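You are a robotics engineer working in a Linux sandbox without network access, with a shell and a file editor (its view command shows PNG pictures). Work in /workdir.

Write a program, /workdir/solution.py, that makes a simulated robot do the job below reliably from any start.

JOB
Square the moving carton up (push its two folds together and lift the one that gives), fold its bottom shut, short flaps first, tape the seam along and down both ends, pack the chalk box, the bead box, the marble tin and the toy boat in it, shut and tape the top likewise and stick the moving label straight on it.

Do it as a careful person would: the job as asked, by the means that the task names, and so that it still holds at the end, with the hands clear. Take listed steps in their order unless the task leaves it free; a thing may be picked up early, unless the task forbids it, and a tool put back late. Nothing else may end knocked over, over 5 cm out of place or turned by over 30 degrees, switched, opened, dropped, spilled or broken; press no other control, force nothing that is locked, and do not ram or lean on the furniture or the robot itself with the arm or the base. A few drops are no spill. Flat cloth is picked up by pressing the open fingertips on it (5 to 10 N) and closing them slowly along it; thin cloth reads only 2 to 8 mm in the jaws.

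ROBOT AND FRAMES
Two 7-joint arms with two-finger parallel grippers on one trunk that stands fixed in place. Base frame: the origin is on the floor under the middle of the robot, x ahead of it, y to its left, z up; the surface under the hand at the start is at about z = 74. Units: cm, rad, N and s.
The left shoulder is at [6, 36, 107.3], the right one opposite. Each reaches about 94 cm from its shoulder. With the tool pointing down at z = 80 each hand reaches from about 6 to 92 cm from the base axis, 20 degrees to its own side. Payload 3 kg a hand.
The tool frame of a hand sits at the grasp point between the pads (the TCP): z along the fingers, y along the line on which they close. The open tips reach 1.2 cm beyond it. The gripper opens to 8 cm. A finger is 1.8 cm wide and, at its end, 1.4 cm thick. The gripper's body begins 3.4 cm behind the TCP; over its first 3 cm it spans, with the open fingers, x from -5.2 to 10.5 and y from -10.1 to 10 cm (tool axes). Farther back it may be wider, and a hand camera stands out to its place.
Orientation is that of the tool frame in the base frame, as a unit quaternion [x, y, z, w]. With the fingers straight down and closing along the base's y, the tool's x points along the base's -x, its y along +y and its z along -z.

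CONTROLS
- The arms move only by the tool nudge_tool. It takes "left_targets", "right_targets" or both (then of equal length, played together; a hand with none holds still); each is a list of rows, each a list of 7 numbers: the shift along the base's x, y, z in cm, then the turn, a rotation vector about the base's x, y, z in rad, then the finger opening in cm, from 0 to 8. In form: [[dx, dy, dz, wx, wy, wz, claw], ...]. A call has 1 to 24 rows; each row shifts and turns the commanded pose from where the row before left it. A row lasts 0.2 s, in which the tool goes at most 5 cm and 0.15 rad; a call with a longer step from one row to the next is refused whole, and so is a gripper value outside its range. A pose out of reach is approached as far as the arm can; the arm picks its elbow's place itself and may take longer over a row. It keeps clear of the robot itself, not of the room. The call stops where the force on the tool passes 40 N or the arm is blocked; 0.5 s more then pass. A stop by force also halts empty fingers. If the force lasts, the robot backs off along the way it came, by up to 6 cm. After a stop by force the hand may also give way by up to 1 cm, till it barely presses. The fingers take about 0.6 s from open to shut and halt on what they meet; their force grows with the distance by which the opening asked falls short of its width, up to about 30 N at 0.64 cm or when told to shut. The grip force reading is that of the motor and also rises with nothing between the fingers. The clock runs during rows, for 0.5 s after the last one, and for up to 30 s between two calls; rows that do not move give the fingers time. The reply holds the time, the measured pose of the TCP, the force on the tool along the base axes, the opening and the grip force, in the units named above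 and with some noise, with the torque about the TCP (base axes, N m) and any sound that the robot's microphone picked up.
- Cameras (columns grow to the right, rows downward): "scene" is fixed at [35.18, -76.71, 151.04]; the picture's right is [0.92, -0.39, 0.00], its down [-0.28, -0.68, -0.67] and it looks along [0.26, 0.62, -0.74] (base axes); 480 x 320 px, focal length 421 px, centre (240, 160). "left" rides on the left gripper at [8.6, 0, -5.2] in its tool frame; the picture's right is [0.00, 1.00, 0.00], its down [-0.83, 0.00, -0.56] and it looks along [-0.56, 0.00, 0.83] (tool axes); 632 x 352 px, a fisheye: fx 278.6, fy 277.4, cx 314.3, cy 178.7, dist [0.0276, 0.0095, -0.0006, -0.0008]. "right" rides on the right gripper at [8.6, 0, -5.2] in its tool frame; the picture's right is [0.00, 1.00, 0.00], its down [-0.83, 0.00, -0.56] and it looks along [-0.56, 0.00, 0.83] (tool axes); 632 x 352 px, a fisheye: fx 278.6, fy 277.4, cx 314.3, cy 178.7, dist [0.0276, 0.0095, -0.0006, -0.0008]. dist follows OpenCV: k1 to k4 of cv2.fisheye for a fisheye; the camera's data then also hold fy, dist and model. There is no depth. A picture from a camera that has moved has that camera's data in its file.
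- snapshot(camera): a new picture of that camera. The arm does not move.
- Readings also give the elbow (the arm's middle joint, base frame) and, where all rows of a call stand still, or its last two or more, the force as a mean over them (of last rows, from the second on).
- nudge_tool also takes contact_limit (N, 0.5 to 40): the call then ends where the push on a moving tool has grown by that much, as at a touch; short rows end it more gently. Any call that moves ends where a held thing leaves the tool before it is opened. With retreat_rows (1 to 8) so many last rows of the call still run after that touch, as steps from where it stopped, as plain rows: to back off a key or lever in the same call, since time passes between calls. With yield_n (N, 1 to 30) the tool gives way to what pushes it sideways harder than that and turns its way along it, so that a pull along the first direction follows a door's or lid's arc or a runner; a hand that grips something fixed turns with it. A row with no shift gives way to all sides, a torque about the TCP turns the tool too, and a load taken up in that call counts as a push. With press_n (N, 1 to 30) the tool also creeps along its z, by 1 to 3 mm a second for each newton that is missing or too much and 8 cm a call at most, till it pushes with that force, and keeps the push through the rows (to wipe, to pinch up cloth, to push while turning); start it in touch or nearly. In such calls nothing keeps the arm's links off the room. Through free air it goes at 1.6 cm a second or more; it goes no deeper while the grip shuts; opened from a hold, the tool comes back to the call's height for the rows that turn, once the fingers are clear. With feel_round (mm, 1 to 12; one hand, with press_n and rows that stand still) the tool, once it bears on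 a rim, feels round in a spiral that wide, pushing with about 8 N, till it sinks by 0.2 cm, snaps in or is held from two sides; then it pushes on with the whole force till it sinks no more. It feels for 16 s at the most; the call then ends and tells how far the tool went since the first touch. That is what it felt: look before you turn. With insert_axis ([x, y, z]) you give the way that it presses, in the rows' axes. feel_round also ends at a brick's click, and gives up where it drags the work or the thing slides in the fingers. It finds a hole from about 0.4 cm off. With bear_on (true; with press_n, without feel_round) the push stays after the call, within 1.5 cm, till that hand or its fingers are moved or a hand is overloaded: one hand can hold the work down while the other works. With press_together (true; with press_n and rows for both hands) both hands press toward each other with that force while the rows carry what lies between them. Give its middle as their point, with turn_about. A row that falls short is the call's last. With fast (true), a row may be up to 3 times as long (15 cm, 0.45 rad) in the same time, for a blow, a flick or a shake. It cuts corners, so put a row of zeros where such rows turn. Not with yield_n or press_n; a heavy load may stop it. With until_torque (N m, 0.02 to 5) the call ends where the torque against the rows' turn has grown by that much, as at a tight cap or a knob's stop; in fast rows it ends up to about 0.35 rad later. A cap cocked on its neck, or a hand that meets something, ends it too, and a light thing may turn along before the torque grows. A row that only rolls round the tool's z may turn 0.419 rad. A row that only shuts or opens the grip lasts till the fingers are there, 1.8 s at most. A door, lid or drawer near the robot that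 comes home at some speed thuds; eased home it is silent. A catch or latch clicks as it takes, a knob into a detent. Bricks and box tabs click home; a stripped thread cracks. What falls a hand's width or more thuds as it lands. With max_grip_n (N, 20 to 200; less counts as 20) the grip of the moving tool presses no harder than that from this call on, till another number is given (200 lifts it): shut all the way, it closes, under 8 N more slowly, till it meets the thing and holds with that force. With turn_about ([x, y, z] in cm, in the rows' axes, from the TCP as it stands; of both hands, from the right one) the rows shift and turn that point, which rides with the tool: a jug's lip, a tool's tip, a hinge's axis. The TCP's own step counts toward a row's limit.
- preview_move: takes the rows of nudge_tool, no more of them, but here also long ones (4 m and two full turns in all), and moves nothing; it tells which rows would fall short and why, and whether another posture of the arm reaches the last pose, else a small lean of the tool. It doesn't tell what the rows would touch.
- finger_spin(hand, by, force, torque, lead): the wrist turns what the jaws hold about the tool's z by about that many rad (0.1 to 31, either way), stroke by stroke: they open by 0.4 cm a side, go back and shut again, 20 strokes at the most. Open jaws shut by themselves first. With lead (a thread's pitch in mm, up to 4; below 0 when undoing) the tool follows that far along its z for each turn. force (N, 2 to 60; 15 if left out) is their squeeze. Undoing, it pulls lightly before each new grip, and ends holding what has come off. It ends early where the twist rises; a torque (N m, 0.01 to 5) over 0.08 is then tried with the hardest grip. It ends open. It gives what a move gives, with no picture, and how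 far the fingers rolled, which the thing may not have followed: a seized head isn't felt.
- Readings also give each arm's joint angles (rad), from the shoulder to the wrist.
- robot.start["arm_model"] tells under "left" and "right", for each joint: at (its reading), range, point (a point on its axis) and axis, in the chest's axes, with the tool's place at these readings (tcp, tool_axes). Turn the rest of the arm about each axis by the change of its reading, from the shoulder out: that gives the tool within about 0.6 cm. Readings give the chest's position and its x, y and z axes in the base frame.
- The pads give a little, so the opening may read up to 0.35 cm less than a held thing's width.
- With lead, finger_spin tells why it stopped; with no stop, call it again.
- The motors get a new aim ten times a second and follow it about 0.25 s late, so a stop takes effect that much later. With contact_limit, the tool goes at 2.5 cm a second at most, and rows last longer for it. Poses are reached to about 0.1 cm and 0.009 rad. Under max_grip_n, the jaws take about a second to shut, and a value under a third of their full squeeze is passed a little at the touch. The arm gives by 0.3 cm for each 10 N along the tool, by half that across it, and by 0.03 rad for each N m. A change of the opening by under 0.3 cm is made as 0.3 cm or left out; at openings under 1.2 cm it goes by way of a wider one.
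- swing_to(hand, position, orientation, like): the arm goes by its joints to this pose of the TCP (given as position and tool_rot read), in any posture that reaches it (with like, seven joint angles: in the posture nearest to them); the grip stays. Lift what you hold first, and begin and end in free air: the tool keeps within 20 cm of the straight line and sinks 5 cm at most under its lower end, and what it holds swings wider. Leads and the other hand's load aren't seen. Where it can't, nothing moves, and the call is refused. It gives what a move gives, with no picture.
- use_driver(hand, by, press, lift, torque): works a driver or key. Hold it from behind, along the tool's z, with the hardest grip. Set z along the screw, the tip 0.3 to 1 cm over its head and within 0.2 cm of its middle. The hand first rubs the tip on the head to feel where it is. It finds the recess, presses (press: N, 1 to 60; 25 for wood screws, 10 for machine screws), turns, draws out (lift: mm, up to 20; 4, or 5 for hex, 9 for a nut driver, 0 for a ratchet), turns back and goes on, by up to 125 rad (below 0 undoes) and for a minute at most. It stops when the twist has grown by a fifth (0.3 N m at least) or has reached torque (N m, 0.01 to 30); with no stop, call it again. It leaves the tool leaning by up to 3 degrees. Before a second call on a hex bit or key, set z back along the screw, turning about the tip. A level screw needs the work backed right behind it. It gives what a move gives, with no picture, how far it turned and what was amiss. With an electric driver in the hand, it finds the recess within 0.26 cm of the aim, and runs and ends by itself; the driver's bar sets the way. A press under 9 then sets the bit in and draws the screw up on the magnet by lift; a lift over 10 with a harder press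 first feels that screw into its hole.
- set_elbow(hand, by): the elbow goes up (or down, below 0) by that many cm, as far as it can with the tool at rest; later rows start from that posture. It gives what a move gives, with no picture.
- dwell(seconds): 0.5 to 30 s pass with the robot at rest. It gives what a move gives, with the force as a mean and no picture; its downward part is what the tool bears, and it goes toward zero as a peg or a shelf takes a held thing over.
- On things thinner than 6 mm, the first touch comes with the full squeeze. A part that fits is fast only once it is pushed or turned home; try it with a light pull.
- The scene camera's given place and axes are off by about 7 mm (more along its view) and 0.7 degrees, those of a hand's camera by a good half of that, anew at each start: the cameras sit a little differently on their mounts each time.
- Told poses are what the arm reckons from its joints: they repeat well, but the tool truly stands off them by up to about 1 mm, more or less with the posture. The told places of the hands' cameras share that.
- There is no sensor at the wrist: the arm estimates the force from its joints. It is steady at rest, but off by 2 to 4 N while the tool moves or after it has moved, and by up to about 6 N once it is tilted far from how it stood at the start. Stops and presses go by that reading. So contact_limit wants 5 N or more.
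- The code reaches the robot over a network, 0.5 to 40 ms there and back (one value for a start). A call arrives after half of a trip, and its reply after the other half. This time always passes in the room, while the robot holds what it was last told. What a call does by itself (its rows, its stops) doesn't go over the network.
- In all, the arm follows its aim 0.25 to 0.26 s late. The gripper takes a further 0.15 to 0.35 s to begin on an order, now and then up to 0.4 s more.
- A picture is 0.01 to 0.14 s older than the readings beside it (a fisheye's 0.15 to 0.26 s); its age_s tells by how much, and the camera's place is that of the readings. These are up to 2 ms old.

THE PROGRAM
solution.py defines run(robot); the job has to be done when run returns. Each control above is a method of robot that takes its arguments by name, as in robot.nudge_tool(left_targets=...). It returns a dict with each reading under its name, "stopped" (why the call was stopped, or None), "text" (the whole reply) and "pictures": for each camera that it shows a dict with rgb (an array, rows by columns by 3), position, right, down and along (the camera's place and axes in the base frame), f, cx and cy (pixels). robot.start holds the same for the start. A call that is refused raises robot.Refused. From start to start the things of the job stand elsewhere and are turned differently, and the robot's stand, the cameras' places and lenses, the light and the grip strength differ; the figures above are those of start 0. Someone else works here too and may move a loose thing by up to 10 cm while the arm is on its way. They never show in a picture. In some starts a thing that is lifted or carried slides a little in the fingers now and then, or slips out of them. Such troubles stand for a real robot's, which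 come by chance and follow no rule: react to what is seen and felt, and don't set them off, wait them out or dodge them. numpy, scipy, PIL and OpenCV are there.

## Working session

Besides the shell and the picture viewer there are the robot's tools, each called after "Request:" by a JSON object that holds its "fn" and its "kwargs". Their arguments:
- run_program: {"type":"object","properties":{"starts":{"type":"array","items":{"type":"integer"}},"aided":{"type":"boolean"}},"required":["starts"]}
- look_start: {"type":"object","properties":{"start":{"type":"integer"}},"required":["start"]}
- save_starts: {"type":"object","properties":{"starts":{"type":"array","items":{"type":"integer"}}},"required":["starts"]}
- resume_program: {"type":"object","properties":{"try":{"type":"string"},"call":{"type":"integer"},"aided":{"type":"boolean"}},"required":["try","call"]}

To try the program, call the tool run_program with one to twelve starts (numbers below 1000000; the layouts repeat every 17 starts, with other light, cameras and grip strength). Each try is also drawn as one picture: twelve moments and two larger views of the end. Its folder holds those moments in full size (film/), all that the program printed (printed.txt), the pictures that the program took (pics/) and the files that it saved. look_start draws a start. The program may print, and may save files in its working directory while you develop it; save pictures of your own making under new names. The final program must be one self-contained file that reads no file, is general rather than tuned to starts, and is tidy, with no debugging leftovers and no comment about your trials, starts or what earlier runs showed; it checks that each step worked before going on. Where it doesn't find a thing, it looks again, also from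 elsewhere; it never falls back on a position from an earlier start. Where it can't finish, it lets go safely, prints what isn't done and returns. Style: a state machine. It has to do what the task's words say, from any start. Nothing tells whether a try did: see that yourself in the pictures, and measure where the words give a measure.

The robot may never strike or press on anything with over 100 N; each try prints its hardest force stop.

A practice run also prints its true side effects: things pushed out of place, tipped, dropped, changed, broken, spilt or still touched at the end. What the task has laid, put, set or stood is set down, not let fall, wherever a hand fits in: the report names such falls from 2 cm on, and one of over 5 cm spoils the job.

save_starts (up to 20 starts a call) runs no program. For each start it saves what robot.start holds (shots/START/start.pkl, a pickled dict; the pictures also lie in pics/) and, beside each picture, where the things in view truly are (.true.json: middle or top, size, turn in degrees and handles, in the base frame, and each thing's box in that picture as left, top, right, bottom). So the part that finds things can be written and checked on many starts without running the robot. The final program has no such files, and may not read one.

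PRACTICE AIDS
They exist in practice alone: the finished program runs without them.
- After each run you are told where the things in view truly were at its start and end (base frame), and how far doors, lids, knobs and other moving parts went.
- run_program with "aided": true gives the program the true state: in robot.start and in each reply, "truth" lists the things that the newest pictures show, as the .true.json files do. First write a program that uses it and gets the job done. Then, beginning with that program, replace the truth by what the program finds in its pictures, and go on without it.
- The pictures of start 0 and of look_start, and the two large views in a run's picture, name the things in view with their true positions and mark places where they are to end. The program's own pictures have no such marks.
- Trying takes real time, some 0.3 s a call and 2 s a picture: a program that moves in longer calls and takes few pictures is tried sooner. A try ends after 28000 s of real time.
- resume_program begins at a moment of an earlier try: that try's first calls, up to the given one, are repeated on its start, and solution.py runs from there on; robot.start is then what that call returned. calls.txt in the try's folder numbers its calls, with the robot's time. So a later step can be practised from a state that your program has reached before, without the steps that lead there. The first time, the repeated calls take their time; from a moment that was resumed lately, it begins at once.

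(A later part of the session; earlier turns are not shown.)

```bash
cd /workdir; wc -l src/*.py; cat src/p_job.py
```

```text
   153 src/a_geom.py
   129 src/b_kin.py
   193 src/c_arms.py
   426 src/d_view.py
   231 src/e_eyes.py
   782 src/p_job.py
    82 src/z_dev.py
  1996 total


# ---------------------------------------------------------------- the job

def touching(point, axes, edge, opening=0.0):
    """The pose that brings a point of the hand, given in the tool's axes, to a place."""
    return point - axes @ edge, axes, opening


def folding(crease, outward, angle, reach, lean=0.0):
    """Shut fingers against the outside of a flap that is folded inward by an angle from upright.

    Their inner edge is at a reach from the crease. It must not slide toward the flap's end, which drags the carton.
    """
    along, face = UP * cos(angle) - outward * sin(angle), outward * cos(angle) + UP * sin(angle)
    if angle + lean < 0:
        reach, edge = 7.4, vec(-0.9, 0, reach - 6.2)
    elif angle + lean < 90:
        edge = vec(-0.9, 0, 1.2)
    else:
        reach, edge = reach - 1.8, vec(0.9, 0, 1.2)
    return touching(crease + reach * along + CARD * face, leaning(outward, lean), edge)


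def spreading(crease, outward, angle, reach, lean):
    """Shut fingers against the inside of a flap that is bent outward by an angle from upright."""
    return touching(crease + reach * (UP * cos(angle) + outward * sin(angle)), leaning(outward, lean),
                    vec(0.9 if angle - lean < 90 else -0.9, 0, 1.2))


def clamping(stage, squeeze, lift=0.0):
    """Both hands' open fingertips against the carton's end walls.

    A stage holds the carton's x, y and heading, the fingers' height and how far the carton is rolled about its length.
    """
    x, y, yaw, height, roll = stage
    rolled, pitch = turn(UP, yaw) @ turn(X, roll), np.interp(roll, [30, 150], [44, -45])
    corner = 0.9 * np.sign(pitch)
    return {hand: touching(vec(x, y, TABLE + height + lift) + rolled @ vec(side * (11 + CARD - squeeze), 0, corner),
                           rolled @ tool(vec(-side * cos(pitch), 0, -sin(pitch)), -UP), vec(-corner, 0, 1.2), 8)
            for hand, side in SIDE.items()}


def together(stages):
    return {hand: [stage[hand] for stage in stages] for hand in HANDS}


SQUARING, BOTTOM, PACKING = "squaring the carton up", "shutting and taping the bottom", "packing the "
TOP, LABELLING = "shutting and taping the top", "sticking the label on"

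# After trouble in a state: the hands that draw back, and the state to go on with. Any other state is tried again.
RECOVERY = {state: way for states, way in (
    (("place_flat", "open_up"), (HANDS, "check_flat")),
    (("check_flat",), (HANDS, "survey")),
    (("stand_up", "square"), (HANDS, "find_carton")),
    (("fold_short", "put_back", "set_down", "fold_long", "hold_shut", "check_seam", "spread"), (HANDS, "check_open")),
    (("take_gun", "aim_gun", "tape", "return_gun"), ([RIGHT], "take_gun")),
    (("turn_over",), (HANDS, "check_seam")),
    (("take_toy", "turn_toy", "pack_toy"), ([LEFT], "check_toy")),
    (("stick_label",), (HANDS, "take_label"))) for state in states}
MOST_VISITS = 10                                        # a visit that ends in trouble counts twice
FLAPS = ((7.5, 90), (11, 180), (7.5, 270), (11, 0))     # how far from the middle each flap's crease is, and which way
SHUT, FOLDED = (90,) * 4, (42, 57)                      # long and short flaps spring back this far
CLAMPED = {True: 12.5, False: 7.4}                      # the fingers' height on a carton that is bottom up or not

# The way of the gun's roller: along the seam, the height over it, and the handle's tilt. The first wall is met at a
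# steep tilt, which keeps the hand's body over the label feeder.
TAB = 4.35
BEFORE_WALL = [(-17, 7, -45), (-17, -TAB, -45), (-13.5, -TAB, -45)]
UP_WALL = [(-2.5, -50), (0, -56), (2, -60)]
OVER_EDGE = [(-12 + 2.2 * share, 2, -60 + 65 * share) for share in np.linspace(0.2, 1, 5)]
ALONG_SEAM = [(-6, 7), (-1, 10), (5, 15), (11, 22)]
ROUND_EDGE = [(12, 1.2, 30), (13, 1, 45), (13.4, -1.3, 77)]


class Job:
    """Each state is a method that does one step, checks it and returns the name of the next state."""

    def __init__(self, robot):
        self.arms = Arms(robot)
        self.eyes = Eyes(self.arms)
        self.visits, self.toys, self.bottom_up, self.taped = Counter(), list(TOYS), True, False
        self.fold = self.box = self.work = None         # the lying carton, the standing one, and where that belongs
        self.shear, self.flaps = 0, np.zeros(4)         # the angle between its walls, and those of its upper flaps
        self.stage, self.squeeze = None, 0              # how it is clamped between the hands
        self.holding_down = None                        # where the left hand holds its flaps shut
        self.gun = self.toy_place = None                # where the tape gun and the last toy were taken from
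        self.held = None                                # the gun's or the label's pose in the right hand
        self.todo = [SQUARING, BOTTOM, *(PACKING + toy.name for toy in TOYS), TOP, LABELLING]

    def step(self, state):
        self.visits[state] += 1
        if self.visits[state] > MOST_VISITS:
            return "give_up"
        try:
            return getattr(self, state)()
        except (Trouble, ValueError, self.arms.robot.Refused) as trouble:
            print("In %s: %s" % (state, trouble))
        self.visits[state] += 1
        hands, again = RECOVERY.get(state, (HANDS, state))
        self.draw_back(hands)
        return again

    def done(self, part):
        if part in self.todo:
            self.todo.remove(part)
            self.visits.clear()

    def draw_back(self, hands):
        """Lifts hands clear of the carton. They keep what they carry, and let go of anything else."""
        arms = self.arms
        with suppress(Trouble):
            for hand in hands:
                if hand != arms.load and arms.claw[hand] == 0 and arms.opening(hand) > 0.15:
                    arms.grip({hand: min(8, arms.opening(hand) + 3)}, strict=False)
            back = {hand: withdrawn(arms.aim[hand], 0 if hand == arms.load else 5) for hand in hands}
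            arms.move({hand: [pose, raised(pose, max(0, TABLE + RIM[True] + 13 - pose[0][2]) * UP)]
                       for hand, pose in back.items()}, step=2, strict=False)

    @property
    def rim(self):
        """Height of the creases that are uppermost."""
        return RIM[self.bottom_up]

    def over_box(self, hand):
        end = SIDE[hand] * self.box.a
        return self.box(0, 0, RIM[True] + 16) + 12 * end, leaning(end, 8), 8

    def measure_box(self, hands, choices=(), shears=()):
        guesses = [(*self.box.values, shear, *self.flaps) for shear in (self.shear, *shears)]
        self.box, self.shear, self.flaps = self.eyes.box(hands, self.bottom_up, guesses, choices)

    def see_box(self, hands, choices=(), shears=(), leeway=1.5):
        """Measures the standing carton from above. Returns whether it is where it was."""
        before = self.box
        self.arms.enter({hand: [self.over_box(hand)] for hand in hands})
        self.measure_box(hands, choices, shears)
        return self.box.near(before, leeway, 4 * leeway)

    def confirm_box(self, hands):
        self.eyes.confirm("carton", hands, partial(standing_carton, self.bottom_up), "card",
                          (*self.box.values, self.shear, *self.flaps), (2, 5, 5, 5, 5))

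    @staticmethod
    def over_flat(place, height, spread=11):
        """Both hands on a line through the flat carton's middle, the fingertips at a height."""
        return {hand: (place(-SIDE[hand] * spread, 0, height + 1.2), leaning(-place.a), 2) for hand in HANDS}

    def survey(self):
        arms, farther = self.arms, self.visits["survey"] // 2 * vec(-3, 0, 3)
        arms.enter({hand: [(vec(48, 22 * SIDE[hand], 116) + farther, leaning(-X, -12))] for hand in HANDS})
        flat = self.eyes.survey()
        turned = self.over_flat(Place(flat.x - 3, flat.y, -90), 30, 17)
        arms.enter({hand: [raised(turned[hand], farther)] for hand in HANDS})
        self.fold = self.eyes.calibrate().moved(a=-18.5)
        return "place_flat"

    def place_flat(self):
        """Slides the flat carton to where a finger fits beside each fold; it may have to push the toys' board aside."""
        arms, flat, (low, high) = self.arms, self.fold.moved(a=18.5), self.eyes.lane()
        goal = Place(self.eyes.front() + 5, low + 18.5 + np.clip((high - low - 37) / 2, FINGER_ROOM, 5), -90)
        swing, way = np.clip(wrap(goal.yaw - flat.yaw), -90, 90), [flat]
        if abs(swing) > 8:
            turning = Place(goal.x, max(goal.y, low + 23), flat.yaw)
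            way += [turning.moved(yaw=angle) for angle in steps(0, swing, 8)]
        if high - goal.y - 18.5 < FINGER_ROOM + 0.5:
            way += [goal, goal.moved(a=-FINGER_ROOM - 0.8)]
        line = [place.moved(yaw=swing - np.clip(swing, -40, 40)) for place in way + [goal]]
        way = together([self.over_flat(place, 0.65) for place in line])
        arms.enter({hand: [raised(way[hand][0], 14 * UP), *way[hand]] for hand in HANDS})
        arms.move(together([self.over_flat(line[0], 2)]))
        arms.move(together([self.over_flat(line[0], 0.65)]), step=0.3)
        arms.move({hand: way[hand][1:] for hand in HANDS}, step=2, angle=0.1, hold=1)
        arms.move(together([self.over_flat(line[-1], 10)]))
        self.fold = goal.moved(a=-18.5)
        return "check_flat"

    def check_flat(self):
        arms, eyes = self.arms, self.eyes
        arms.enter({hand: [pose] for hand, pose in self.over_flat(self.fold.moved(a=18.5), 24, 19).items()})
        self.fold, self.shear = eyes.lying(HANDS, self.fold)
        fold, (low, high), front = self.fold, eyes.lane(), eyes.front()
        x = max(front + 7.5, 58)
        y = max(low + 17.5, min(-4, high - np.interp(x, [58, 64], [25, 18])))
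        self.work = Place(x, y, bearing(vec(x, y, 0) - SHOULDER) + 95 - (x - 55) * 0.15)
        if self.shear > 31:
            return "stand_up"
        if min(high - fold.y, fold.y - 37 - low) > 2 and abs(fold.yaw + 90) < 6 and abs(fold(18.5)[0] - front - 5) < 3:
            return "open_up"
        return "place_flat"

    def open_up(self):
        """Pushes the two folds together, so that the right one rises, and takes it on till the walls are past square.

        The left hand has to lean away from the rising wall; the carton slides right so that it stays off the toys.
        """
        arms, start = self.arms, self.fold
        aside, ahead = max(0, 13.5 - (self.eyes.lane()[1] - start.y)), max(0, 54 - start.x)
        body = np.array([[-4.3, 0, -5.2], [-4.3, 0, -8.7]])

        def poses(angle, squeeze, lower=0.0, share=0.0):
            at = start.moved(aside * share * np.interp(angle, [30, 55], [0, 1]), ahead * share - 1.3)
            lean = np.clip(angle - 46, 0, 28)
            axes, height = leaning(-at.a, lean), np.interp(angle, [10, 25], [0.25, 0.55]) + 2.3 * sin(lean)
            corners = at.local(at(0, 0, height - CARD) + body @ axes.T)
            fold = CARD * sin(angle) + max(0, *(corners[:, 0] - corners[:, 2] * cos(angle) / sin(angle)))
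            right = fold + 22 + 15 * cos(angle) + CARD * sin(angle) + lower * max(0, -cos(angle))
            return (touching(at(squeeze, 0, height), axes, vec(-0.9, 0, 1.2), 5),
                    touching(at(right - squeeze, 0, max(0.4, 0.28 + 15 * sin(angle) - lower)),
                             turn(at.b, 5) @ leaning(-at.a), vec(0.9, 0, 1.2), 5))

        def play(stages, **options):
            arms.move(dict(zip(HANDS, zip(*(poses(*stage) for stage in stages)))), **options)

        def check(least):
            if min(-SIDE[hand] * arms.force(hand) @ start.a for hand in HANDS) < least:
                raise Trouble("a finger missed its fold")

        seat = self.shear if self.shear > 9 else 2
        beside, widest = poses(seat, -0.65, 3 * (seat > 2)), poses(104, 0, 2.4, 1)
        arms.enter({hand: [raised(beside[i], 14 * UP), beside[i], poses(55, 0, 2.4, 1)[i], widest[i]]
                    for i, hand in enumerate(HANDS)}, 86)
        arms.move({hand: [raised(pose, z * UP) for z in (3, 1.5)] for hand, pose in zip(HANDS, beside)})
        if seat == 2:
            play([(2, -0.65), (2, 0)], step=0.3)
            play([(2, 1.1), (5, 1.1)], step=0.13)
            check(10)
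            play([(10, 0.8), (15, 0.55), (25, 0.35), (35, 0.2), (44, 0.1),
                  (35, 0), (25, 0), (14, -0.3), (12, -0.8)], step=0.8)
            seat = 12
        play([(seat, -0.8, 3), (seat, 0.3, 3), (seat + 8, 0.3, 2.6)], step=0.4)
        play([(angle, 0.15, 2.4, np.interp(angle, [seat + 18, 52 + seat / 4], [0, 1]))
              for angle in steps(seat + 13, 75, 6)], step=0.9)
        play([(angle, 0.2, 2.4, 1) for angle in (80, 85, 90, 95, 100, 104)], step=0.6, hold=6)
        play([(angle, 0, 2.4, 1) for angle in range(100, 49, -10)] + [(44, -0.3, 2.4, 1)], step=1.5)
        self.fold = start.moved(a=0.8 * aside, b=ahead)
        arms.move({hand: [raised(arms.aim[hand], 14 * UP)] for hand in HANDS}, strict=False)
        return "check_flat"

    def pinches(self, hand):
        return self.arms.claw[hand] == 0 and 0.12 < self.arms.opening(hand) < 0.7

    def pinch(self, hands):
        self.arms.grip({hand: 0 for hand in hands})
        if not all(map(self.pinches, hands)):
            raise Trouble("there is no flap between the fingers")

    def stand_up(self):
        """Takes the upper bottom flap and sets the carton on its top flaps."""
        arms, tube, work, shear = self.arms, self.fold, self.work, self.shear
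        crease = tube(11 + 15 * cos(shear) - PINCH, -WALL / 2, CARD * 1.5 + 15 * sin(shear))
        upright = shear + 10.5                          # relieved of their weight, the walls open farther
        end = work(PINCH - 7.5 * cos(upright), -7.675 * sin(upright), self.rim - 0.1)
        swing = wrap(work.yaw + 180 - tube.yaw)

        def holding(point, pitch, yaw=0.0, back=0.0, opening=0):
            tilt = turn(UP, yaw) @ turn(tube.a, -pitch)
            return point - (5.8 + back) * tilt @ tube.b, tilt @ turn(UP, -12) @ tool(tube.b, -tube.a), opening

        pitch = np.interp(shear, [25, 42], [22, 10])
        above = vec(0, -np.clip(crease[1], 0, 7), 12)   # no nearer to the left shoulder than the elbow allows
        reach = [holding(crease + shift, pitch, 0, back, 5) for shift, back in ((above, 5), (0, 5), (0, 0))]
        lift = [holding(crease + 4 * UP, pitch + 10), holding(0.7 * crease + 0.3 * end + 9 * UP, 40),
                holding(end + 6 * UP, 70, swing / 3), holding(end + 3 * UP, 92, swing)]
        self.box, self.shear, self.flaps = work, upright, np.zeros(4)
        arms.enter({RIGHT: [(work(-24, 6, 38), leaning(-work.a))], LEFT: reach + lift})
        arms.move({LEFT: reach[1:2]}, step=3)
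        self.eyes.confirm("carton", [LEFT], lying_carton, "card", (*tube.values, shear), [2])
        arms.move({LEFT: reach[2:]}, step=3)
        self.pinch([LEFT])
< truncated lines 279-498 >
...rim + 4.3), GUN_POINTS)
        self.held = self.eyes.gun_in_hand()
        self.arms.move({RIGHT: [self.rolling(*stage) for stage in BEFORE_WALL[1:]]}, step=3, hold=3)
        return "tape"

    def tape(self):
        """One strip up the first end, along the seam and down the other end, while the left hand holds the carton.

        Once the tape has stuck there is no way back, so a move that ends early does not end the strip.
        """
        arms, box, posture, self.taped = self.arms, self.box, self.seam_postures()[1], True

        def roll(stages, step=2.0):
            arms.move({RIGHT: [self.rolling(*stage) for stage in stages]}, step, 0.08, 2, False)

        def pressing(b, height):
            return touching(box(6, b, self.rim + CARD + height), leaning(-box.b, 28), vec(0.9, 0, 1.2), 6)

        a = BEFORE_WALL[-1][0] + arms.feel(RIGHT, box.a, 5.2, 2.25) + 0.15
        roll([(a, *stage) for stage in UP_WALL], 0.6)
        arms.glide(RIGHT, [self.rolling(*stage) for stage in OVER_EDGE], posture)
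        z = 2 - arms.feel(RIGHT, -UP, 8.5, 2)
        roll([(a, z, tilt) for a, tilt in ALONG_SEAM[:2]], 1)
        arms.move({LEFT: [self.straddling(4), raised(self.straddling(4), 4 * box.a - 5 * box.b),
                          raised(pressing(-11, 3), 2 * box.a)]})
        roll([(a, z, tilt) for a, tilt in ALONG_SEAM[2:]], 1)
        roll(ROUND_EDGE)
        arms.move({LEFT: [pressing(-6.7, 2), pressing(-6.7, 1)]}, strict=False)
        free = [arms.force(LEFT)]
        arms.move({LEFT: [pressing(-6.7, -0.6)]}, step=0.3, hold=2, strict=False)
        arms.feel(LEFT, -UP, 7, 0.5, free)
        a, free = ROUND_EDGE[-1][0], [arms.force(RIGHT)]
        for most, z in ((2, -2.4), (0.75, -3.4), (0.5, -TAB)):
            a -= arms.feel(RIGHT, -box.a, 4, most, free)
            roll([(a, z, 77)], 0.6)
        roll([(a + 0.4, -TAB, tilt) for tilt in (60, 45, 35, 28)])
        roll([(a + 4, -TAB, 28)], 1.5)
        arms.move({LEFT: [pressing(-8, 4), raised(pressing(-20, 10), 14 * box.a)],
                   RIGHT: [self.rolling(a + 4, z, 28) for z in (-TAB, 8)]}, strict=False)
        arms.move({RIGHT: [self.rolling(0, 9, 10)]}, strict=False)
        return "return_gun"

    def return_gun(self):
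        arms = self.arms

        def above(height):
            return compose(self.gun.pose(self.eyes.gun_height(self.gun) + height), inverse(self.held))

        arms.enter({RIGHT: [above(22), above(0)]}, TABLE + self.rim + 4, GUN_POINTS)
        posture = arms.joints(RIGHT)
        with suppress(Trouble):
            self.held = self.eyes.gun_in_hand()
        arms.move({RIGHT: [above(3)]}, step=3)
        arms.move({RIGHT: [above(0.05)]}, step=0.4, strict=False, contact_limit=12)
        arms.load = None
        arms.grip({RIGHT: 7})
        arms.move({RIGHT: [withdrawn(arms.aim[RIGHT], 6)]})
        arms.glide(RIGHT, [above(15), above(24)], posture)
        gun = self.eyes.gun(self.gun, 20)
        if not gun.near(self.gun, 3, 15):
            arms.lost = gun()
            raise Trouble("the tape gun is not back in its place")
        return "check_seam" if self.taped else "take_gun"

    def check_seam(self):
        """A strip that falls short gets another one over it, twice at most."""
        self.see_box(HANDS, [(42, 90), (90,)] * 2)
        bare = self.eyes.untaped(self.box, self.rim + CARD)
        if not bare:
            self.done(BOTTOM if self.bottom_up else TOP)
        else:
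            print("No tape is seen on the carton's " + " and ".join(bare))
            if min(self.flaps) < 60:
                return "check_open"
            if self.visits["tape"] < 3:
                return "hold_shut"
            self.visits.clear()
        return "turn_over" if self.bottom_up else "take_label"

    def turn_over(self):
        """Rolls the carton over in the air."""
        aloft = Place(self.work.x + 6, self.work.y, 90)
        self.clamp(10.6, 0)
        for stage in ((self.box, 15.6, 0), (aloft, 21, 0), (aloft, 21, 180)):
            self.carry(*stage)
        self.bottom_up, self.flaps, self.taped = False, np.zeros(4), False
        return "set_down"

    def spread(self):
        """Bends two opposite flaps outward, so that the hand fits in; going together, they keep the carton still."""
        arms, long = self.arms, max(self.flaps[::2]) > -40
        flap = {LEFT: 2, RIGHT: 0} if long else {LEFT: 3, RIGHT: 1}

        def at(angle, height=0.0):
            return {hand: spreading(*self.crease(flap[hand], 7 * long, height), angle,
                                    np.interp(angle, [0, 90, 130], [5.6, 5, 4.2]), np.interp(angle, [0, 90], [22, 10]))
                    for hand in HANDS}

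        first, last = -18 - np.clip(max(self.flaps[list(flap.values())]), 0, 40), 76 if self.bottom_up else 125
        bend, leave = [at(angle) for angle in steps(first, last, 9)], [at(last - 35), at(last - 70), at(last - 85, 9)]
        arms.enter(together([at(first, 9), *bend, *leave]))
        arms.move(together([at(first, 4)]), step=3)
        self.confirm_box(HANDS)
        arms.move(together(bend), step=1.3, hold=1)
        arms.move(together(leave), step=2.5)
        self.flaps[list(flap.values())] = -24 if self.bottom_up else -65
        return "check_open"

    def in_slot(self, toy, height=0.0):
        a, b, z, roll, lean = toy.slot
        return self.box(a, b, z + height), turn(self.box.b, -roll) @ leaning(-self.box.b, -lean)

    def holds(self, toy):
        return abs(self.arms.opening(LEFT) + 0.15 - toy.size[1]) < 0.5

    def see_toy(self, toy, around):
        self.arms.enter({RIGHT: [(self.box(-27, 0, 27), leaning(-self.box.a, 12), 0)],
                         LEFT: [(around(0, 0, 32) - 2 * Y, leaning(Y, -26), 8)]})
        if self.arms.lost is not None:
            self.measure_box(HANDS)
        return self.eyes.toy(toy, around, 30)

    def take_toy(self):
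        """Looks for the next toy from over its board or, failing that, from where it has slipped out, and lifts it."""
        arms, eyes, toy = self.arms, self.eyes, self.toys[0]
        try:
            place, floor = self.see_toy(toy, eyes.boards["yellow"])
        except Trouble:
            if arms.lost is None:
                raise
            place, floor = self.see_toy(toy, Place(*arms.lost[:2], 0))

        def over(height, slid=0):
            return gripping(toy, place, floor, grip, height, slid)

        onward = [self.in_slot(toy, 17), self.in_slot(toy)]
        for closer in (False, True):
            if closer:
                place, floor = eyes.toy(toy, place, 16)
            grip = choose_grip(toy, place, floor, (*self.box.values, self.shear, *self.flaps), onward)
            arms.enter({LEFT: [over(12), over(0, 1), over(19), *onward]}, 88)
        arms.move({LEFT: [over(9), over(4.5)]}, step=3)
        slide = [over(SLIDE[grip.askew]), over(SLIDE[grip.askew], 1), over(1.2, 1)]
        arms.move({LEFT: slide}, step=0.5, contact_limit=12)
        if not arms.move({LEFT: [over(0, 1)]}, step=0.15, strict=False, contact_limit=8):
            arms.move({LEFT: [raised(arms.pose(LEFT), 0.1 * UP)]})
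        eyes.confirm_toy(toy, place, floor)
        arms.grip({LEFT: 0}, hold=2)
        if grip.askew and toy.size[1] + 0.3 < arms.opening(LEFT) < 7.7:
            return "turn_toy"
        if not self.holds(toy):
            raise Trouble("the %s is not between the fingers" % toy.name)
        arms.load, arms.lost, self.toy_place = LEFT, None, over(0)[:2]
        arms.move({LEFT: [pose[:2] for pose in (over(2, 1), over(2), over(19))]}, step=3)
        return "pack_toy"

    def turn_toy(self):
        """Draws a toy that is held askew away from the carton and turns it, which makes room for a square grip."""
        arms, (point, axes) = self.arms, self.arms.aim[LEFT]
        a, b, _ = self.box.local(point)
        outward = unit(point - self.box(np.clip(a, -11, 11), np.clip(b, -7.5, 7.5), point[2] - TABLE))
        turned = point + 4 * outward, turn(UP, wrap(bearing(outward) - bearing(axes[:, 0]), 180)) @ axes
        arms.lost = turned[0]
        arms.move({LEFT: [raised(pose, 1.4 * UP) for pose in ((point, axes), turned)]}, step=0.5, contact_limit=15)
        arms.move({LEFT: [turned]}, step=0.15, strict=False, contact_limit=6)
        arms.grip({LEFT: 8}, hold=2)
        arms.move({LEFT: [raised(turned, out * outward + up * UP) for out, up in ((0, 3), (6, 5), (6, 19))]}, step=2)
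        return "take_toy"

    def pack_toy(self):
        arms, toy = self.arms, self.toys[0]
        arms.enter({LEFT: [self.in_slot(toy, 17), self.in_slot(toy)]}, 90)
        self.measure_box(HANDS)
        arms.move({LEFT: [self.in_slot(toy, 12), self.in_slot(toy, 8)]}, step=2.5)
        self.confirm_box([RIGHT])
        if arms.move({LEFT: [self.in_slot(toy, 2)]}, step=0.5, strict=False, contact_limit=10):
            arms.move({LEFT: [self.in_slot(toy)]}, step=0.15, strict=False, contact_limit=6)
        if self.box.local(arms.pose(LEFT)[0])[2] > self.rim - 2:
            raise Trouble("the %s does not go into the carton" % toy.name)
        arms.load = None
        arms.grip({LEFT: toy.size[1] + 0.7}, hold=2)
        arms.move({LEFT: [self.in_slot(toy, 4), self.in_slot(toy, 17)]}, step=2)
        return "check_toy"

    def check_toy(self):
        arms, toy = self.arms, self.toys[0]
        if arms.load and self.holds(toy):
            return "pack_toy"
        arms.load = None
        arms.enter({LEFT: [(self.box(0, 0, 21), leaning(-self.box.b, -22), 8)]})
        if not self.eyes.packed(toy, self.box):
            return "take_toy"
        if arms.lost is not None:
            print("The %s has fallen into the carton, and stays as it lies" % toy.name)
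        self.done(PACKING + self.toys.pop(0).name)
        arms.lost = None
        return "take_toy" if self.toys else "check_open"

    def nipping(self, place, a, z, pitch, opening=0.0):
        """The right hand's pose with one finger over and one under the label, their tips at a place."""
        return (*compose((place(a, 0, z), turn(UP, place.yaw) @ turn(Y, pitch)), inverse(self.held)), opening)

    def take_label(self):
        """Nips the end that stands out from the feeder, and peels the label off.

        The lower finger bends that end up to the pads' slope while they close, so that it does not wedge between them.
        """
        arms, brown, self.held = self.arms, self.eyes.boards["brown"], inverse(LABEL_GRIP)
        if arms.load:
            return "stick_label"
        guess = Place(brown.x + 7, brown.y - 8, 0)
        arms.enter({RIGHT: [(guess(-8, 0, FEEDER + 9), leaning(X, -35), 4)]})
        label = self.eyes.label(RIGHT, guess, FEEDER)
        near = [self.nipping(label, a, FEEDER + z, 46, 4) for a, z in ((-10.9, 7), (-7.9, 0.8), (-3.2, 0.1))]
        peel = [self.nipping(label, NIP + 0.45 * s, FEEDER + 0.8 + 0.83 * s, 46 + s) for s in (2, 6, 11, 16)]
        arms.enter({RIGHT: near + peel}, TABLE + FEEDER + 4)
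        arms.move({RIGHT: near[1:2]}, step=1.5)
        self.eyes.confirm("label", [RIGHT], partial(level, LABEL, FEEDER), "label", label.values)
        arms.move({RIGHT: near[2:]}, step=1.5, hold=1)
        for a, z, opening in ((-3.5, 0.2, 2.4), (-3.3, 1.3, 1.4), (-3.2, 1.6, 0)):
            arms.move({RIGHT: [self.nipping(label, a, FEEDER + z, 46, opening)]}, hold=2)
        if arms.opening(RIGHT) > 0.3:
            raise Trouble("the label does not lie flat between the fingers")
        arms.load = RIGHT
        arms.move({RIGHT: peel + [raised(peel[-1], 6 * UP)]}, step=0.6)
        return "stick_label"

    def dabbing(self, spot, a, height, lean=0.0, opening=3.6):
        edge = vec(0.9 * (lean > 0), 0, 1.2)
        return touching(spot(a, 0, self.rim + CARD + height), leaning(spot.a, lean), edge, opening)

    def stick_label(self):
        """Lays the free end on a long flap; the left hand holds it there while the right one slides out."""
        arms, top = self.arms, self.rim + CARD
        self.see_box([LEFT])
        spot = self.box.moved(b=3.4)

        def laying(slope, height=0.0, back=0.0, opening=0):
            length = np.interp(slope, [10, 50], [9.45, 9.55])
            return self.nipping(spot, 5.7 - length * cos(slope) - back, top + length * sin(slope) + height,
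                                np.interp(slope, [10, 50], [47, 41]), opening)

        arms.enter({LEFT: [self.dabbing(spot, 12, 11, 20), self.dabbing(spot, 4, 0, 33)],
                    RIGHT: [laying(50, 9), laying(50), laying(11), laying(11, 8, 8)]}, TABLE + top + 14)
        arms.move({RIGHT: [laying(50, 3)]}, step=3, hold=3)
        try:
            self.held = self.eyes.label_in_hand()
        except Trouble:
            arms.load = arms.load if self.visits["stick_label"] < 3 else None
            raise
        self.confirm_box([LEFT])
        arms.move({RIGHT: [laying(50, 1.5), *map(laying, steps(50, 12, 8))]}, step=0.6)
        arms.move({LEFT: [self.dabbing(spot, 6, 3, 33), self.dabbing(spot, 4, 1, 33)]}, step=2)
        arms.move({LEFT: [self.dabbing(spot, 4, -0.3, 33)]}, step=0.25, hold=2)
        arms.load = None
        arms.grip({RIGHT: 1.3}, hold=2)
        arms.move({RIGHT: [laying(12, 0, 3.5, 1.3), laying(12, 2, 5.5, 1.3)]}, step=0.4, strict=False)
        arms.move({RIGHT: [laying(12, 14, 12, 1.3)], LEFT: [self.dabbing(spot, 4, 3, 33)]}, step=2, strict=False)
        return "press_label"

    def press_label(self):
        self.see_box(HANDS)
        arms, spot = self.arms, self.box.moved(b=3.4)
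        arms.enter({LEFT: [self.dabbing(spot, a, height) for a, height in ((4.7, 12), (4.7, 0), (-4.7, 0))],
                    RIGHT: [raised(self.over_box(RIGHT), -14 * spot.a)]})
        arms.move({LEFT: [self.dabbing(spot, 4.7, 2)]})
        for a in np.linspace(4.7, -4.7, 7):
            arms.move({LEFT: [self.dabbing(spot, a, height) for height in (1, 0.6, 0.3, 0, -0.3, -0.3, -0.3, -0.3, 1)]})
        arms.move({LEFT: [self.dabbing(spot, -4, 8)]})
        return "check_label"

    def check_label(self):
        if not self.see_box(HANDS):
            return "press_label"
        if not self.eyes.label(LEFT, self.box, self.rim + CARD).near(self.box.moved(b=3.4), 3, 7):
            print("The label does not lie straight on the top")
            return "give_up"
        self.done(LABELLING)
        return "give_up" if self.todo else None

    def give_up(self):
        """Sets down what is carried, lifts the hands clear and tells what is left."""
        arms = self.arms
        with suppress(Trouble, arms.robot.Refused):
            if arms.load == RIGHT and arms.opening(RIGHT) > 1:
                self.return_gun()
            elif arms.load == LEFT:
                arms.enter({LEFT: [raised(self.toy_place, 19 * UP), self.toy_place]})
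                arms.move({LEFT: [self.toy_place]}, step=0.5, strict=False, contact_limit=8)
                arms.load = None
        self.draw_back(HANDS)
        print("Not done: " + ", ".join(self.todo))
        return None
```

```bash
cd /workdir; sed -n 275,500p src/p_job.py
```

```text
    def find_carton(self):
        """After a mishap in standing it up, the carton may stand or lie."""
        with suppress(Trouble):
            self.see_box(HANDS, [(-24, 0), (0,)] * 2, (50, 90))
            return "square"
        return "check_flat"

    def square(self):
        """Holds both long flaps, shears the walls past square and back, and bends these flaps outward."""
        arms, hold, free = self.arms, {hand: PINCH for hand in HANDS}, [h for h in HANDS if not self.pinches(h)]
        nearer = np.clip(np.linalg.norm((self.work() - SHOULDER * MIRROR[LEFT])[:2]) - 67, 0, 7)

        def pinching(hand, box, shear, bend=0.0, opening=0):
            side = SIDE[hand]
            crease = box(side * (hold[hand] - 7.5 * cos(shear)), -side * 7.675 * sin(shear), self.rim - 0.1)
            tilt = turn(box.a, side * bend)
            return crease + 5.8 * tilt @ UP, tilt @ leaning(side * box.a, 12), opening

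        def both(stages):
            return {hand: [pinching(hand, self.work.moved(a=nearer * bend / 55), shear, bend) for shear, bend in stages]
                    for hand in HANDS}

        arms.enter({hand: [raised(pinching(hand, self.box, self.shear, 0, 5), 12 * UP + 6 * SIDE[hand] * self.box.a),
                           *both([(70, 0), (90, 55)])[hand]] for hand in free})
        guesses = [(*self.box.values, self.shear + more, *self.flaps) for more in (0, 5)]
        box, shear, _ = self.eyes.box(free, True, guesses)
        if LEFT not in free:
            hold[LEFT] = box.local(arms.pose(LEFT)[0])[0] + 7.5 * cos(shear)
        take = {hand: pinching(hand, box, shear, -self.flaps[1 + SIDE[hand]], 5) for hand in free}
        arms.move({hand: [raised(take[hand], 6 * UP + 1.2 * SIDE[hand] * box.a), take[hand]] for hand in free}, step=3)
        self.pinch(free)
        past = 136 + (shear > 70) * (90 - shear) / 3 if shear < 90 else 50
        arms.move(both([(s, 0) for s in [*steps(shear, past, 8), past, past, *steps(past, 90, 8)]]), step=2)
        arms.move(both([(90, bend) for bend in (15, 30, 45, 55, 55, 40, 20)]), strict=False)
        arms.grip({hand: 5 for hand in HANDS})
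        self.box, self.shear, self.flaps = self.work.moved(a=nearer * 20 / 55), 90, vec(-24, 0, -24, 0)
        arms.move({hand: [withdrawn(arms.aim[hand], 5), self.over_box(hand)] for hand in HANDS}, strict=False)
        return "check_open"

    def check_open(self):
        """Looks how the upper flaps stand, and picks the step that they call for."""
        self.see_box(HANDS, [(-24 if self.bottom_up else -65, 0, *FOLDED)] * 4)
        long, short = self.flaps[::2], self.flaps[1::2]
        if self.bottom_up and max(self.flaps) < 20 and abs(self.shear - 90) > 2 + 2 * self.visits["square"]:
            return "square"
        self.done(SQUARING)
        leeway = 2 if self.visits["fold_long"] or self.visits["spread"] > 2 else 4.5
        if min(short) > -20 and not self.box.near(self.work, leeway, 10) and self.visits["put_back"] < 3:
            return "put_back"
        if self.toys and not self.bottom_up:
            return "spread" if max(self.flaps) > -40 else "take_toy"
        if min(short) < 30:
            return "spread" if max(long) > 10 else "fold_short"
        return "fold_long"

    def crease(self, flap, along=0.0, height=0.0):
        """A point on a flap's crease, and the way outward from there."""
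        half, way = FLAPS[flap]
        outward = heading(self.box.yaw + way)
        return self.box(along, 0, self.rim + height) + half * outward, outward

    def fold_short(self):
        arms, flap = self.arms, {LEFT: 3, RIGHT: 1}

        def at(angle, out=0.0, up=0.0):
            poses, reach = {}, np.interp(angle, [0, 130], [6.3, 5])
            for hand in HANDS:
                crease, outward = self.crease(flap[hand], 0, up - 0.1)
                poses[hand] = folding(crease + out * outward, outward, angle, reach)
            return poses

        first = min(0, *self.flaps[1::2]) - 3
        fold = [at(angle) for angle in [*steps(first, 130, 9), 130, *steps(130, 70, 15)]]
        arms.enter(together([at(first, 2, 7), *fold]))
        arms.move(together([at(first, 2, 3)]))
        self.confirm_box(HANDS)
        arms.move(together([at(first, 2), *fold]), step=1.5)
        arms.move(together([at(70, 5, 10)]))
        self.flaps[1::2] = FOLDED[1]
        return "check_open"

    def clamp(self, height, roll):
        arms, self.stage = self.arms, vec(*self.box.values, height, roll)
        near = together([clamping(self.stage, *apart) for apart in ((-2.5, 16), (-3, 3), (-0.8, 0))])
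        arms.enter(near)
        arms.move({hand: near[hand][1:2] for hand in HANDS})
        self.confirm_box(HANDS)
        arms.move({hand: near[hand][2:] for hand in HANDS}, hold=2)
        free = arms.force(LEFT) - arms.force(RIGHT)
        for self.squeeze in (0.35, 0.5, 0.65, 0.8):
            arms.move(together([clamping(self.stage, self.squeeze)]), step=0.15, hold=2)
            if (arms.force(LEFT) - arms.force(RIGHT) - free) @ self.box.a / 2 > 11:
                return
        raise Trouble("the carton is not between the hands")

    def carry(self, place, height, roll=180):
        """Moves the clamped carton in small steps, which keep the hands equally far apart."""
        first, self.stage = self.stage, vec(*place.values, height, roll)
        way = np.linspace(first, self.stage, int(max(np.abs(self.stage - first) / (1.2, 1.2, 2.5, 1.2, 4))) + 2)
        self.arms.move(together([clamping(stage, self.squeeze) for stage in way[1:]]))

    def put_back(self):
        """Returns a carton that has been moved to the place where the arms can tape it."""
        self.clamp(CLAMPED[self.bottom_up], 180)
        self.carry(self.box, CLAMPED[self.bottom_up] + 3)
        return "set_down"

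    def set_down(self):
        """With the left elbow up, its wrist stays clear of the joints' ends on the way down."""
        arms, self.box = self.arms, self.work
        arms.call("set_elbow", hand=LEFT, by=20)
        for lift in (3, 0.8):
            self.carry(self.box, CLAMPED[self.bottom_up] + lift)
        arms.move(together([clamping(self.stage, squeeze, -0.8) for squeeze in (self.squeeze, -0.5)]), step=0.2)
        arms.move(together([clamping(self.stage, *apart) for apart in ((-3, 2), (-6, 19))]), strict=False)
        return "check_open"

    def straddling(self, height, aside=0.0):
        """The left hand's pose with a finger on each long flap."""
        box = self.box
        return touching(box(8, aside, self.rim + CARD + height), leaning(box.a, 25), vec(0.9, 0, 1.2), 8)

    def fold_long(self):
        """The right hand holds the short flaps till the first long flap covers them; the left ends up holding all."""
        arms, box = self.arms, self.box
        flap = {LEFT: 2, RIGHT: 0}
        first = {hand: min(0, self.flaps[flap[hand]]) - 3 for hand in HANDS}

        def at(hand, angle):
            return folding(*self.crease(flap[hand], 6.5 * SIDE[hand]), angle,
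                           np.interp(angle, [0, 60, 100], [6.9, 6, 5.6]), np.interp(angle, [0, 60], [0, 28]))

        def beside(hand, height):
            return raised(at(hand, first[hand]), height * UP - 2 * SIDE[hand] * box.b)

        def holding(height):
            covered = self.flaps[flap[RIGHT]] > 10
            return beside(RIGHT, height) if covered else (box(0, 4.3, self.rim + 1.2 + height), leaning(box.b), 8)

        arms.enter({LEFT: [beside(LEFT, 7), at(LEFT, 0), at(LEFT, 92)], RIGHT: [holding(14), at(RIGHT, 92)]})
        arms.move({LEFT: [beside(LEFT, 3)], RIGHT: [holding(5)]})
        self.confirm_box(HANDS)
        arms.move({LEFT: [beside(LEFT, 0)], RIGHT: [holding(-0.5)]}, step=1.2)
        arms.move({LEFT: [at(LEFT, angle) for angle in steps(first[LEFT], 65, 9)]}, step=1.2)
        arms.move({RIGHT: [raised(arms.aim[RIGHT], 4 * UP + 1.5 * box.b), raised(holding(10), 4 * box.b),
                           beside(RIGHT, 8), beside(RIGHT, 0)]}, step=3)
        arms.move({LEFT: [at(LEFT, angle) for angle in steps(65, 94, 9)]}, step=1.2)
        arms.move({RIGHT: [at(RIGHT, angle) for angle in steps(first[RIGHT], 94, 9)]}, step=1.2, hold=2)
        arms.move({LEFT: [raised(arms.aim[LEFT], 4 * UP - 2 * box.b),
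                          raised(arms.aim[LEFT], 13 * UP - 4 * box.b + 8 * box.a)]}, step=2.5)
        return "hold_shut"

    def hold_shut(self):
        arms, self.flaps, self.taped = self.arms, vec(*SHUT), False
        arms.enter({LEFT: [self.straddling(13, -1.5), self.straddling(0)]}, TABLE + self.rim + 9)
        arms.move({LEFT: [self.straddling(7.5, -1.5)]})
        arms.move({LEFT: [self.straddling(3, -1.5), self.straddling(1)]}, step=1)
        arms.move({LEFT: [self.straddling(-0.4)]}, step=0.3, hold=1)
        self.holding_down = arms.pose(LEFT)[0]
        arms.move({RIGHT: [raised(arms.aim[RIGHT], 3 * UP), raised(arms.aim[RIGHT], 12 * UP - 6 * self.box.a)]},
                  strict=False)
        if not self.see_box([RIGHT], [(-24, 90), (90,)] * 2, leeway=3) or min(self.flaps) < 60:
            raise Trouble("the flaps are not held shut")
        return "take_gun"

    def take_gun(self):
        arms, eyes = self.arms, self.eyes
        if arms.load:
            return "return_gun"

        def grip(place, height=0.0):
            return (*compose(place.pose(eyes.gun_height(place) + height), GUN_GRIP), 7)

        gun = self.gun or Place(eyes.boards["brown"].x - 5, eyes.boards["brown"].y + 5, 0)
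        if arms.lost is not None:
            gun = Place(*arms.lost[:2], gun.yaw)
        arms.enter({RIGHT: [grip(gun, 24), grip(gun)]})
        gun = eyes.gun(gun, 26)
        arms.enter({RIGHT: [grip(gun, 24), grip(gun)]})
        posture = arms.joints(RIGHT)
        arms.move({RIGHT: [withdrawn(grip(gun), 9)]})
        gun = eyes.gun(gun, 20)
        arms.move({RIGHT: [withdrawn(grip(gun), 9), withdrawn(grip(gun), 5)]})
        arms.move({RIGHT: [grip(gun)]}, step=0.5, contact_limit=12)
        eyes.confirm("tape gun", [RIGHT], partial(level, GUN, eyes.gun_height(gun)), "red", gun.values)
        arms.grip({RIGHT: 0}, hold=3)
        if not 1.6 < arms.opening(RIGHT) < 2.8:
            raise Trouble("the tape gun's handle is not between the fingers")
        self.held = eyes.gun_in_hand(lying=True)
        self.gun = gun if arms.lost is None else self.gun
        arms.load, arms.lost = RIGHT, None
        arms.move({RIGHT: [grip(gun, height)[:2] for height in (1, 4)]}, step=3)
        arms.glide(RIGHT, [grip(gun, height)[:2] for height in (13, 24)], posture)
        return "return_gun" if self.taped else "aim_gun"

    def rolling(self, a, z, tilt):
        """The right hand's pose with the roller over the seam, parallel to the end walls, and the handle tilted."""
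        box = self.box
        axes = turn(UP, self.shear - 90) @ turn(box.b, tilt) @ np.column_stack([-UP, -box.a, box.b])
        return compose((box(a, 0, self.rim + CARD + z) - axes @ ROLLER, axes), inverse(self.held))

    def seam_postures(self):
        """The right arm's postures before the first wall and where the roller comes down on the top."""
        lead, rest = (dense([self.rolling(*stage) for stage in stages], 2.5, 0.1) for stages in (
            [*BEFORE_WALL, *((-12.3, *stage) for stage in UP_WALL), *OVER_EDGE],
            [*((a, 1, tilt) for a, tilt in ALONG_SEAM), *ROUND_EDGE, (12.3, -TAB, 77), (12.4, -TAB, 30)]))
        path = joint_path(RIGHT, lead + rest, 0.3) or joint_path(RIGHT, lead + rest, 0.5)
        if path is None:
            raise Trouble("the right arm cannot follow the seam")
        return path[0], path[len(lead) - 1]

    def aim_gun(self):
        """Any stop of the right hand on its way to the gun has made the left one give way, so that bears down anew."""
        self.arms.move({LEFT: [raised(self.arms.aim[LEFT], self.holding_down - self.arms.pose(LEFT)[0])]}, step=0.3)
        self.arms.route(RIGHT, self.seam_postures()[0], max(92, TABLE + self.rim + 4.3), GUN_POINTS)
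        self.held = self.eyes.gun_in_hand()
        self.arms.move({RIGHT: [self.rolling(*stage) for stage in BEFORE_WALL[1:]]}, step=3, hold=3)
        return "tape"

    def tape(self):
        """One strip up the first end, along the seam and down the other end, while the left hand holds the carton.

        Once the tape has stuck there is no way back, so a move that ends early does not end the strip.
        """
        arms, box, posture, self.taped = self.arms, self.box, self.seam_postures()[1], True
```

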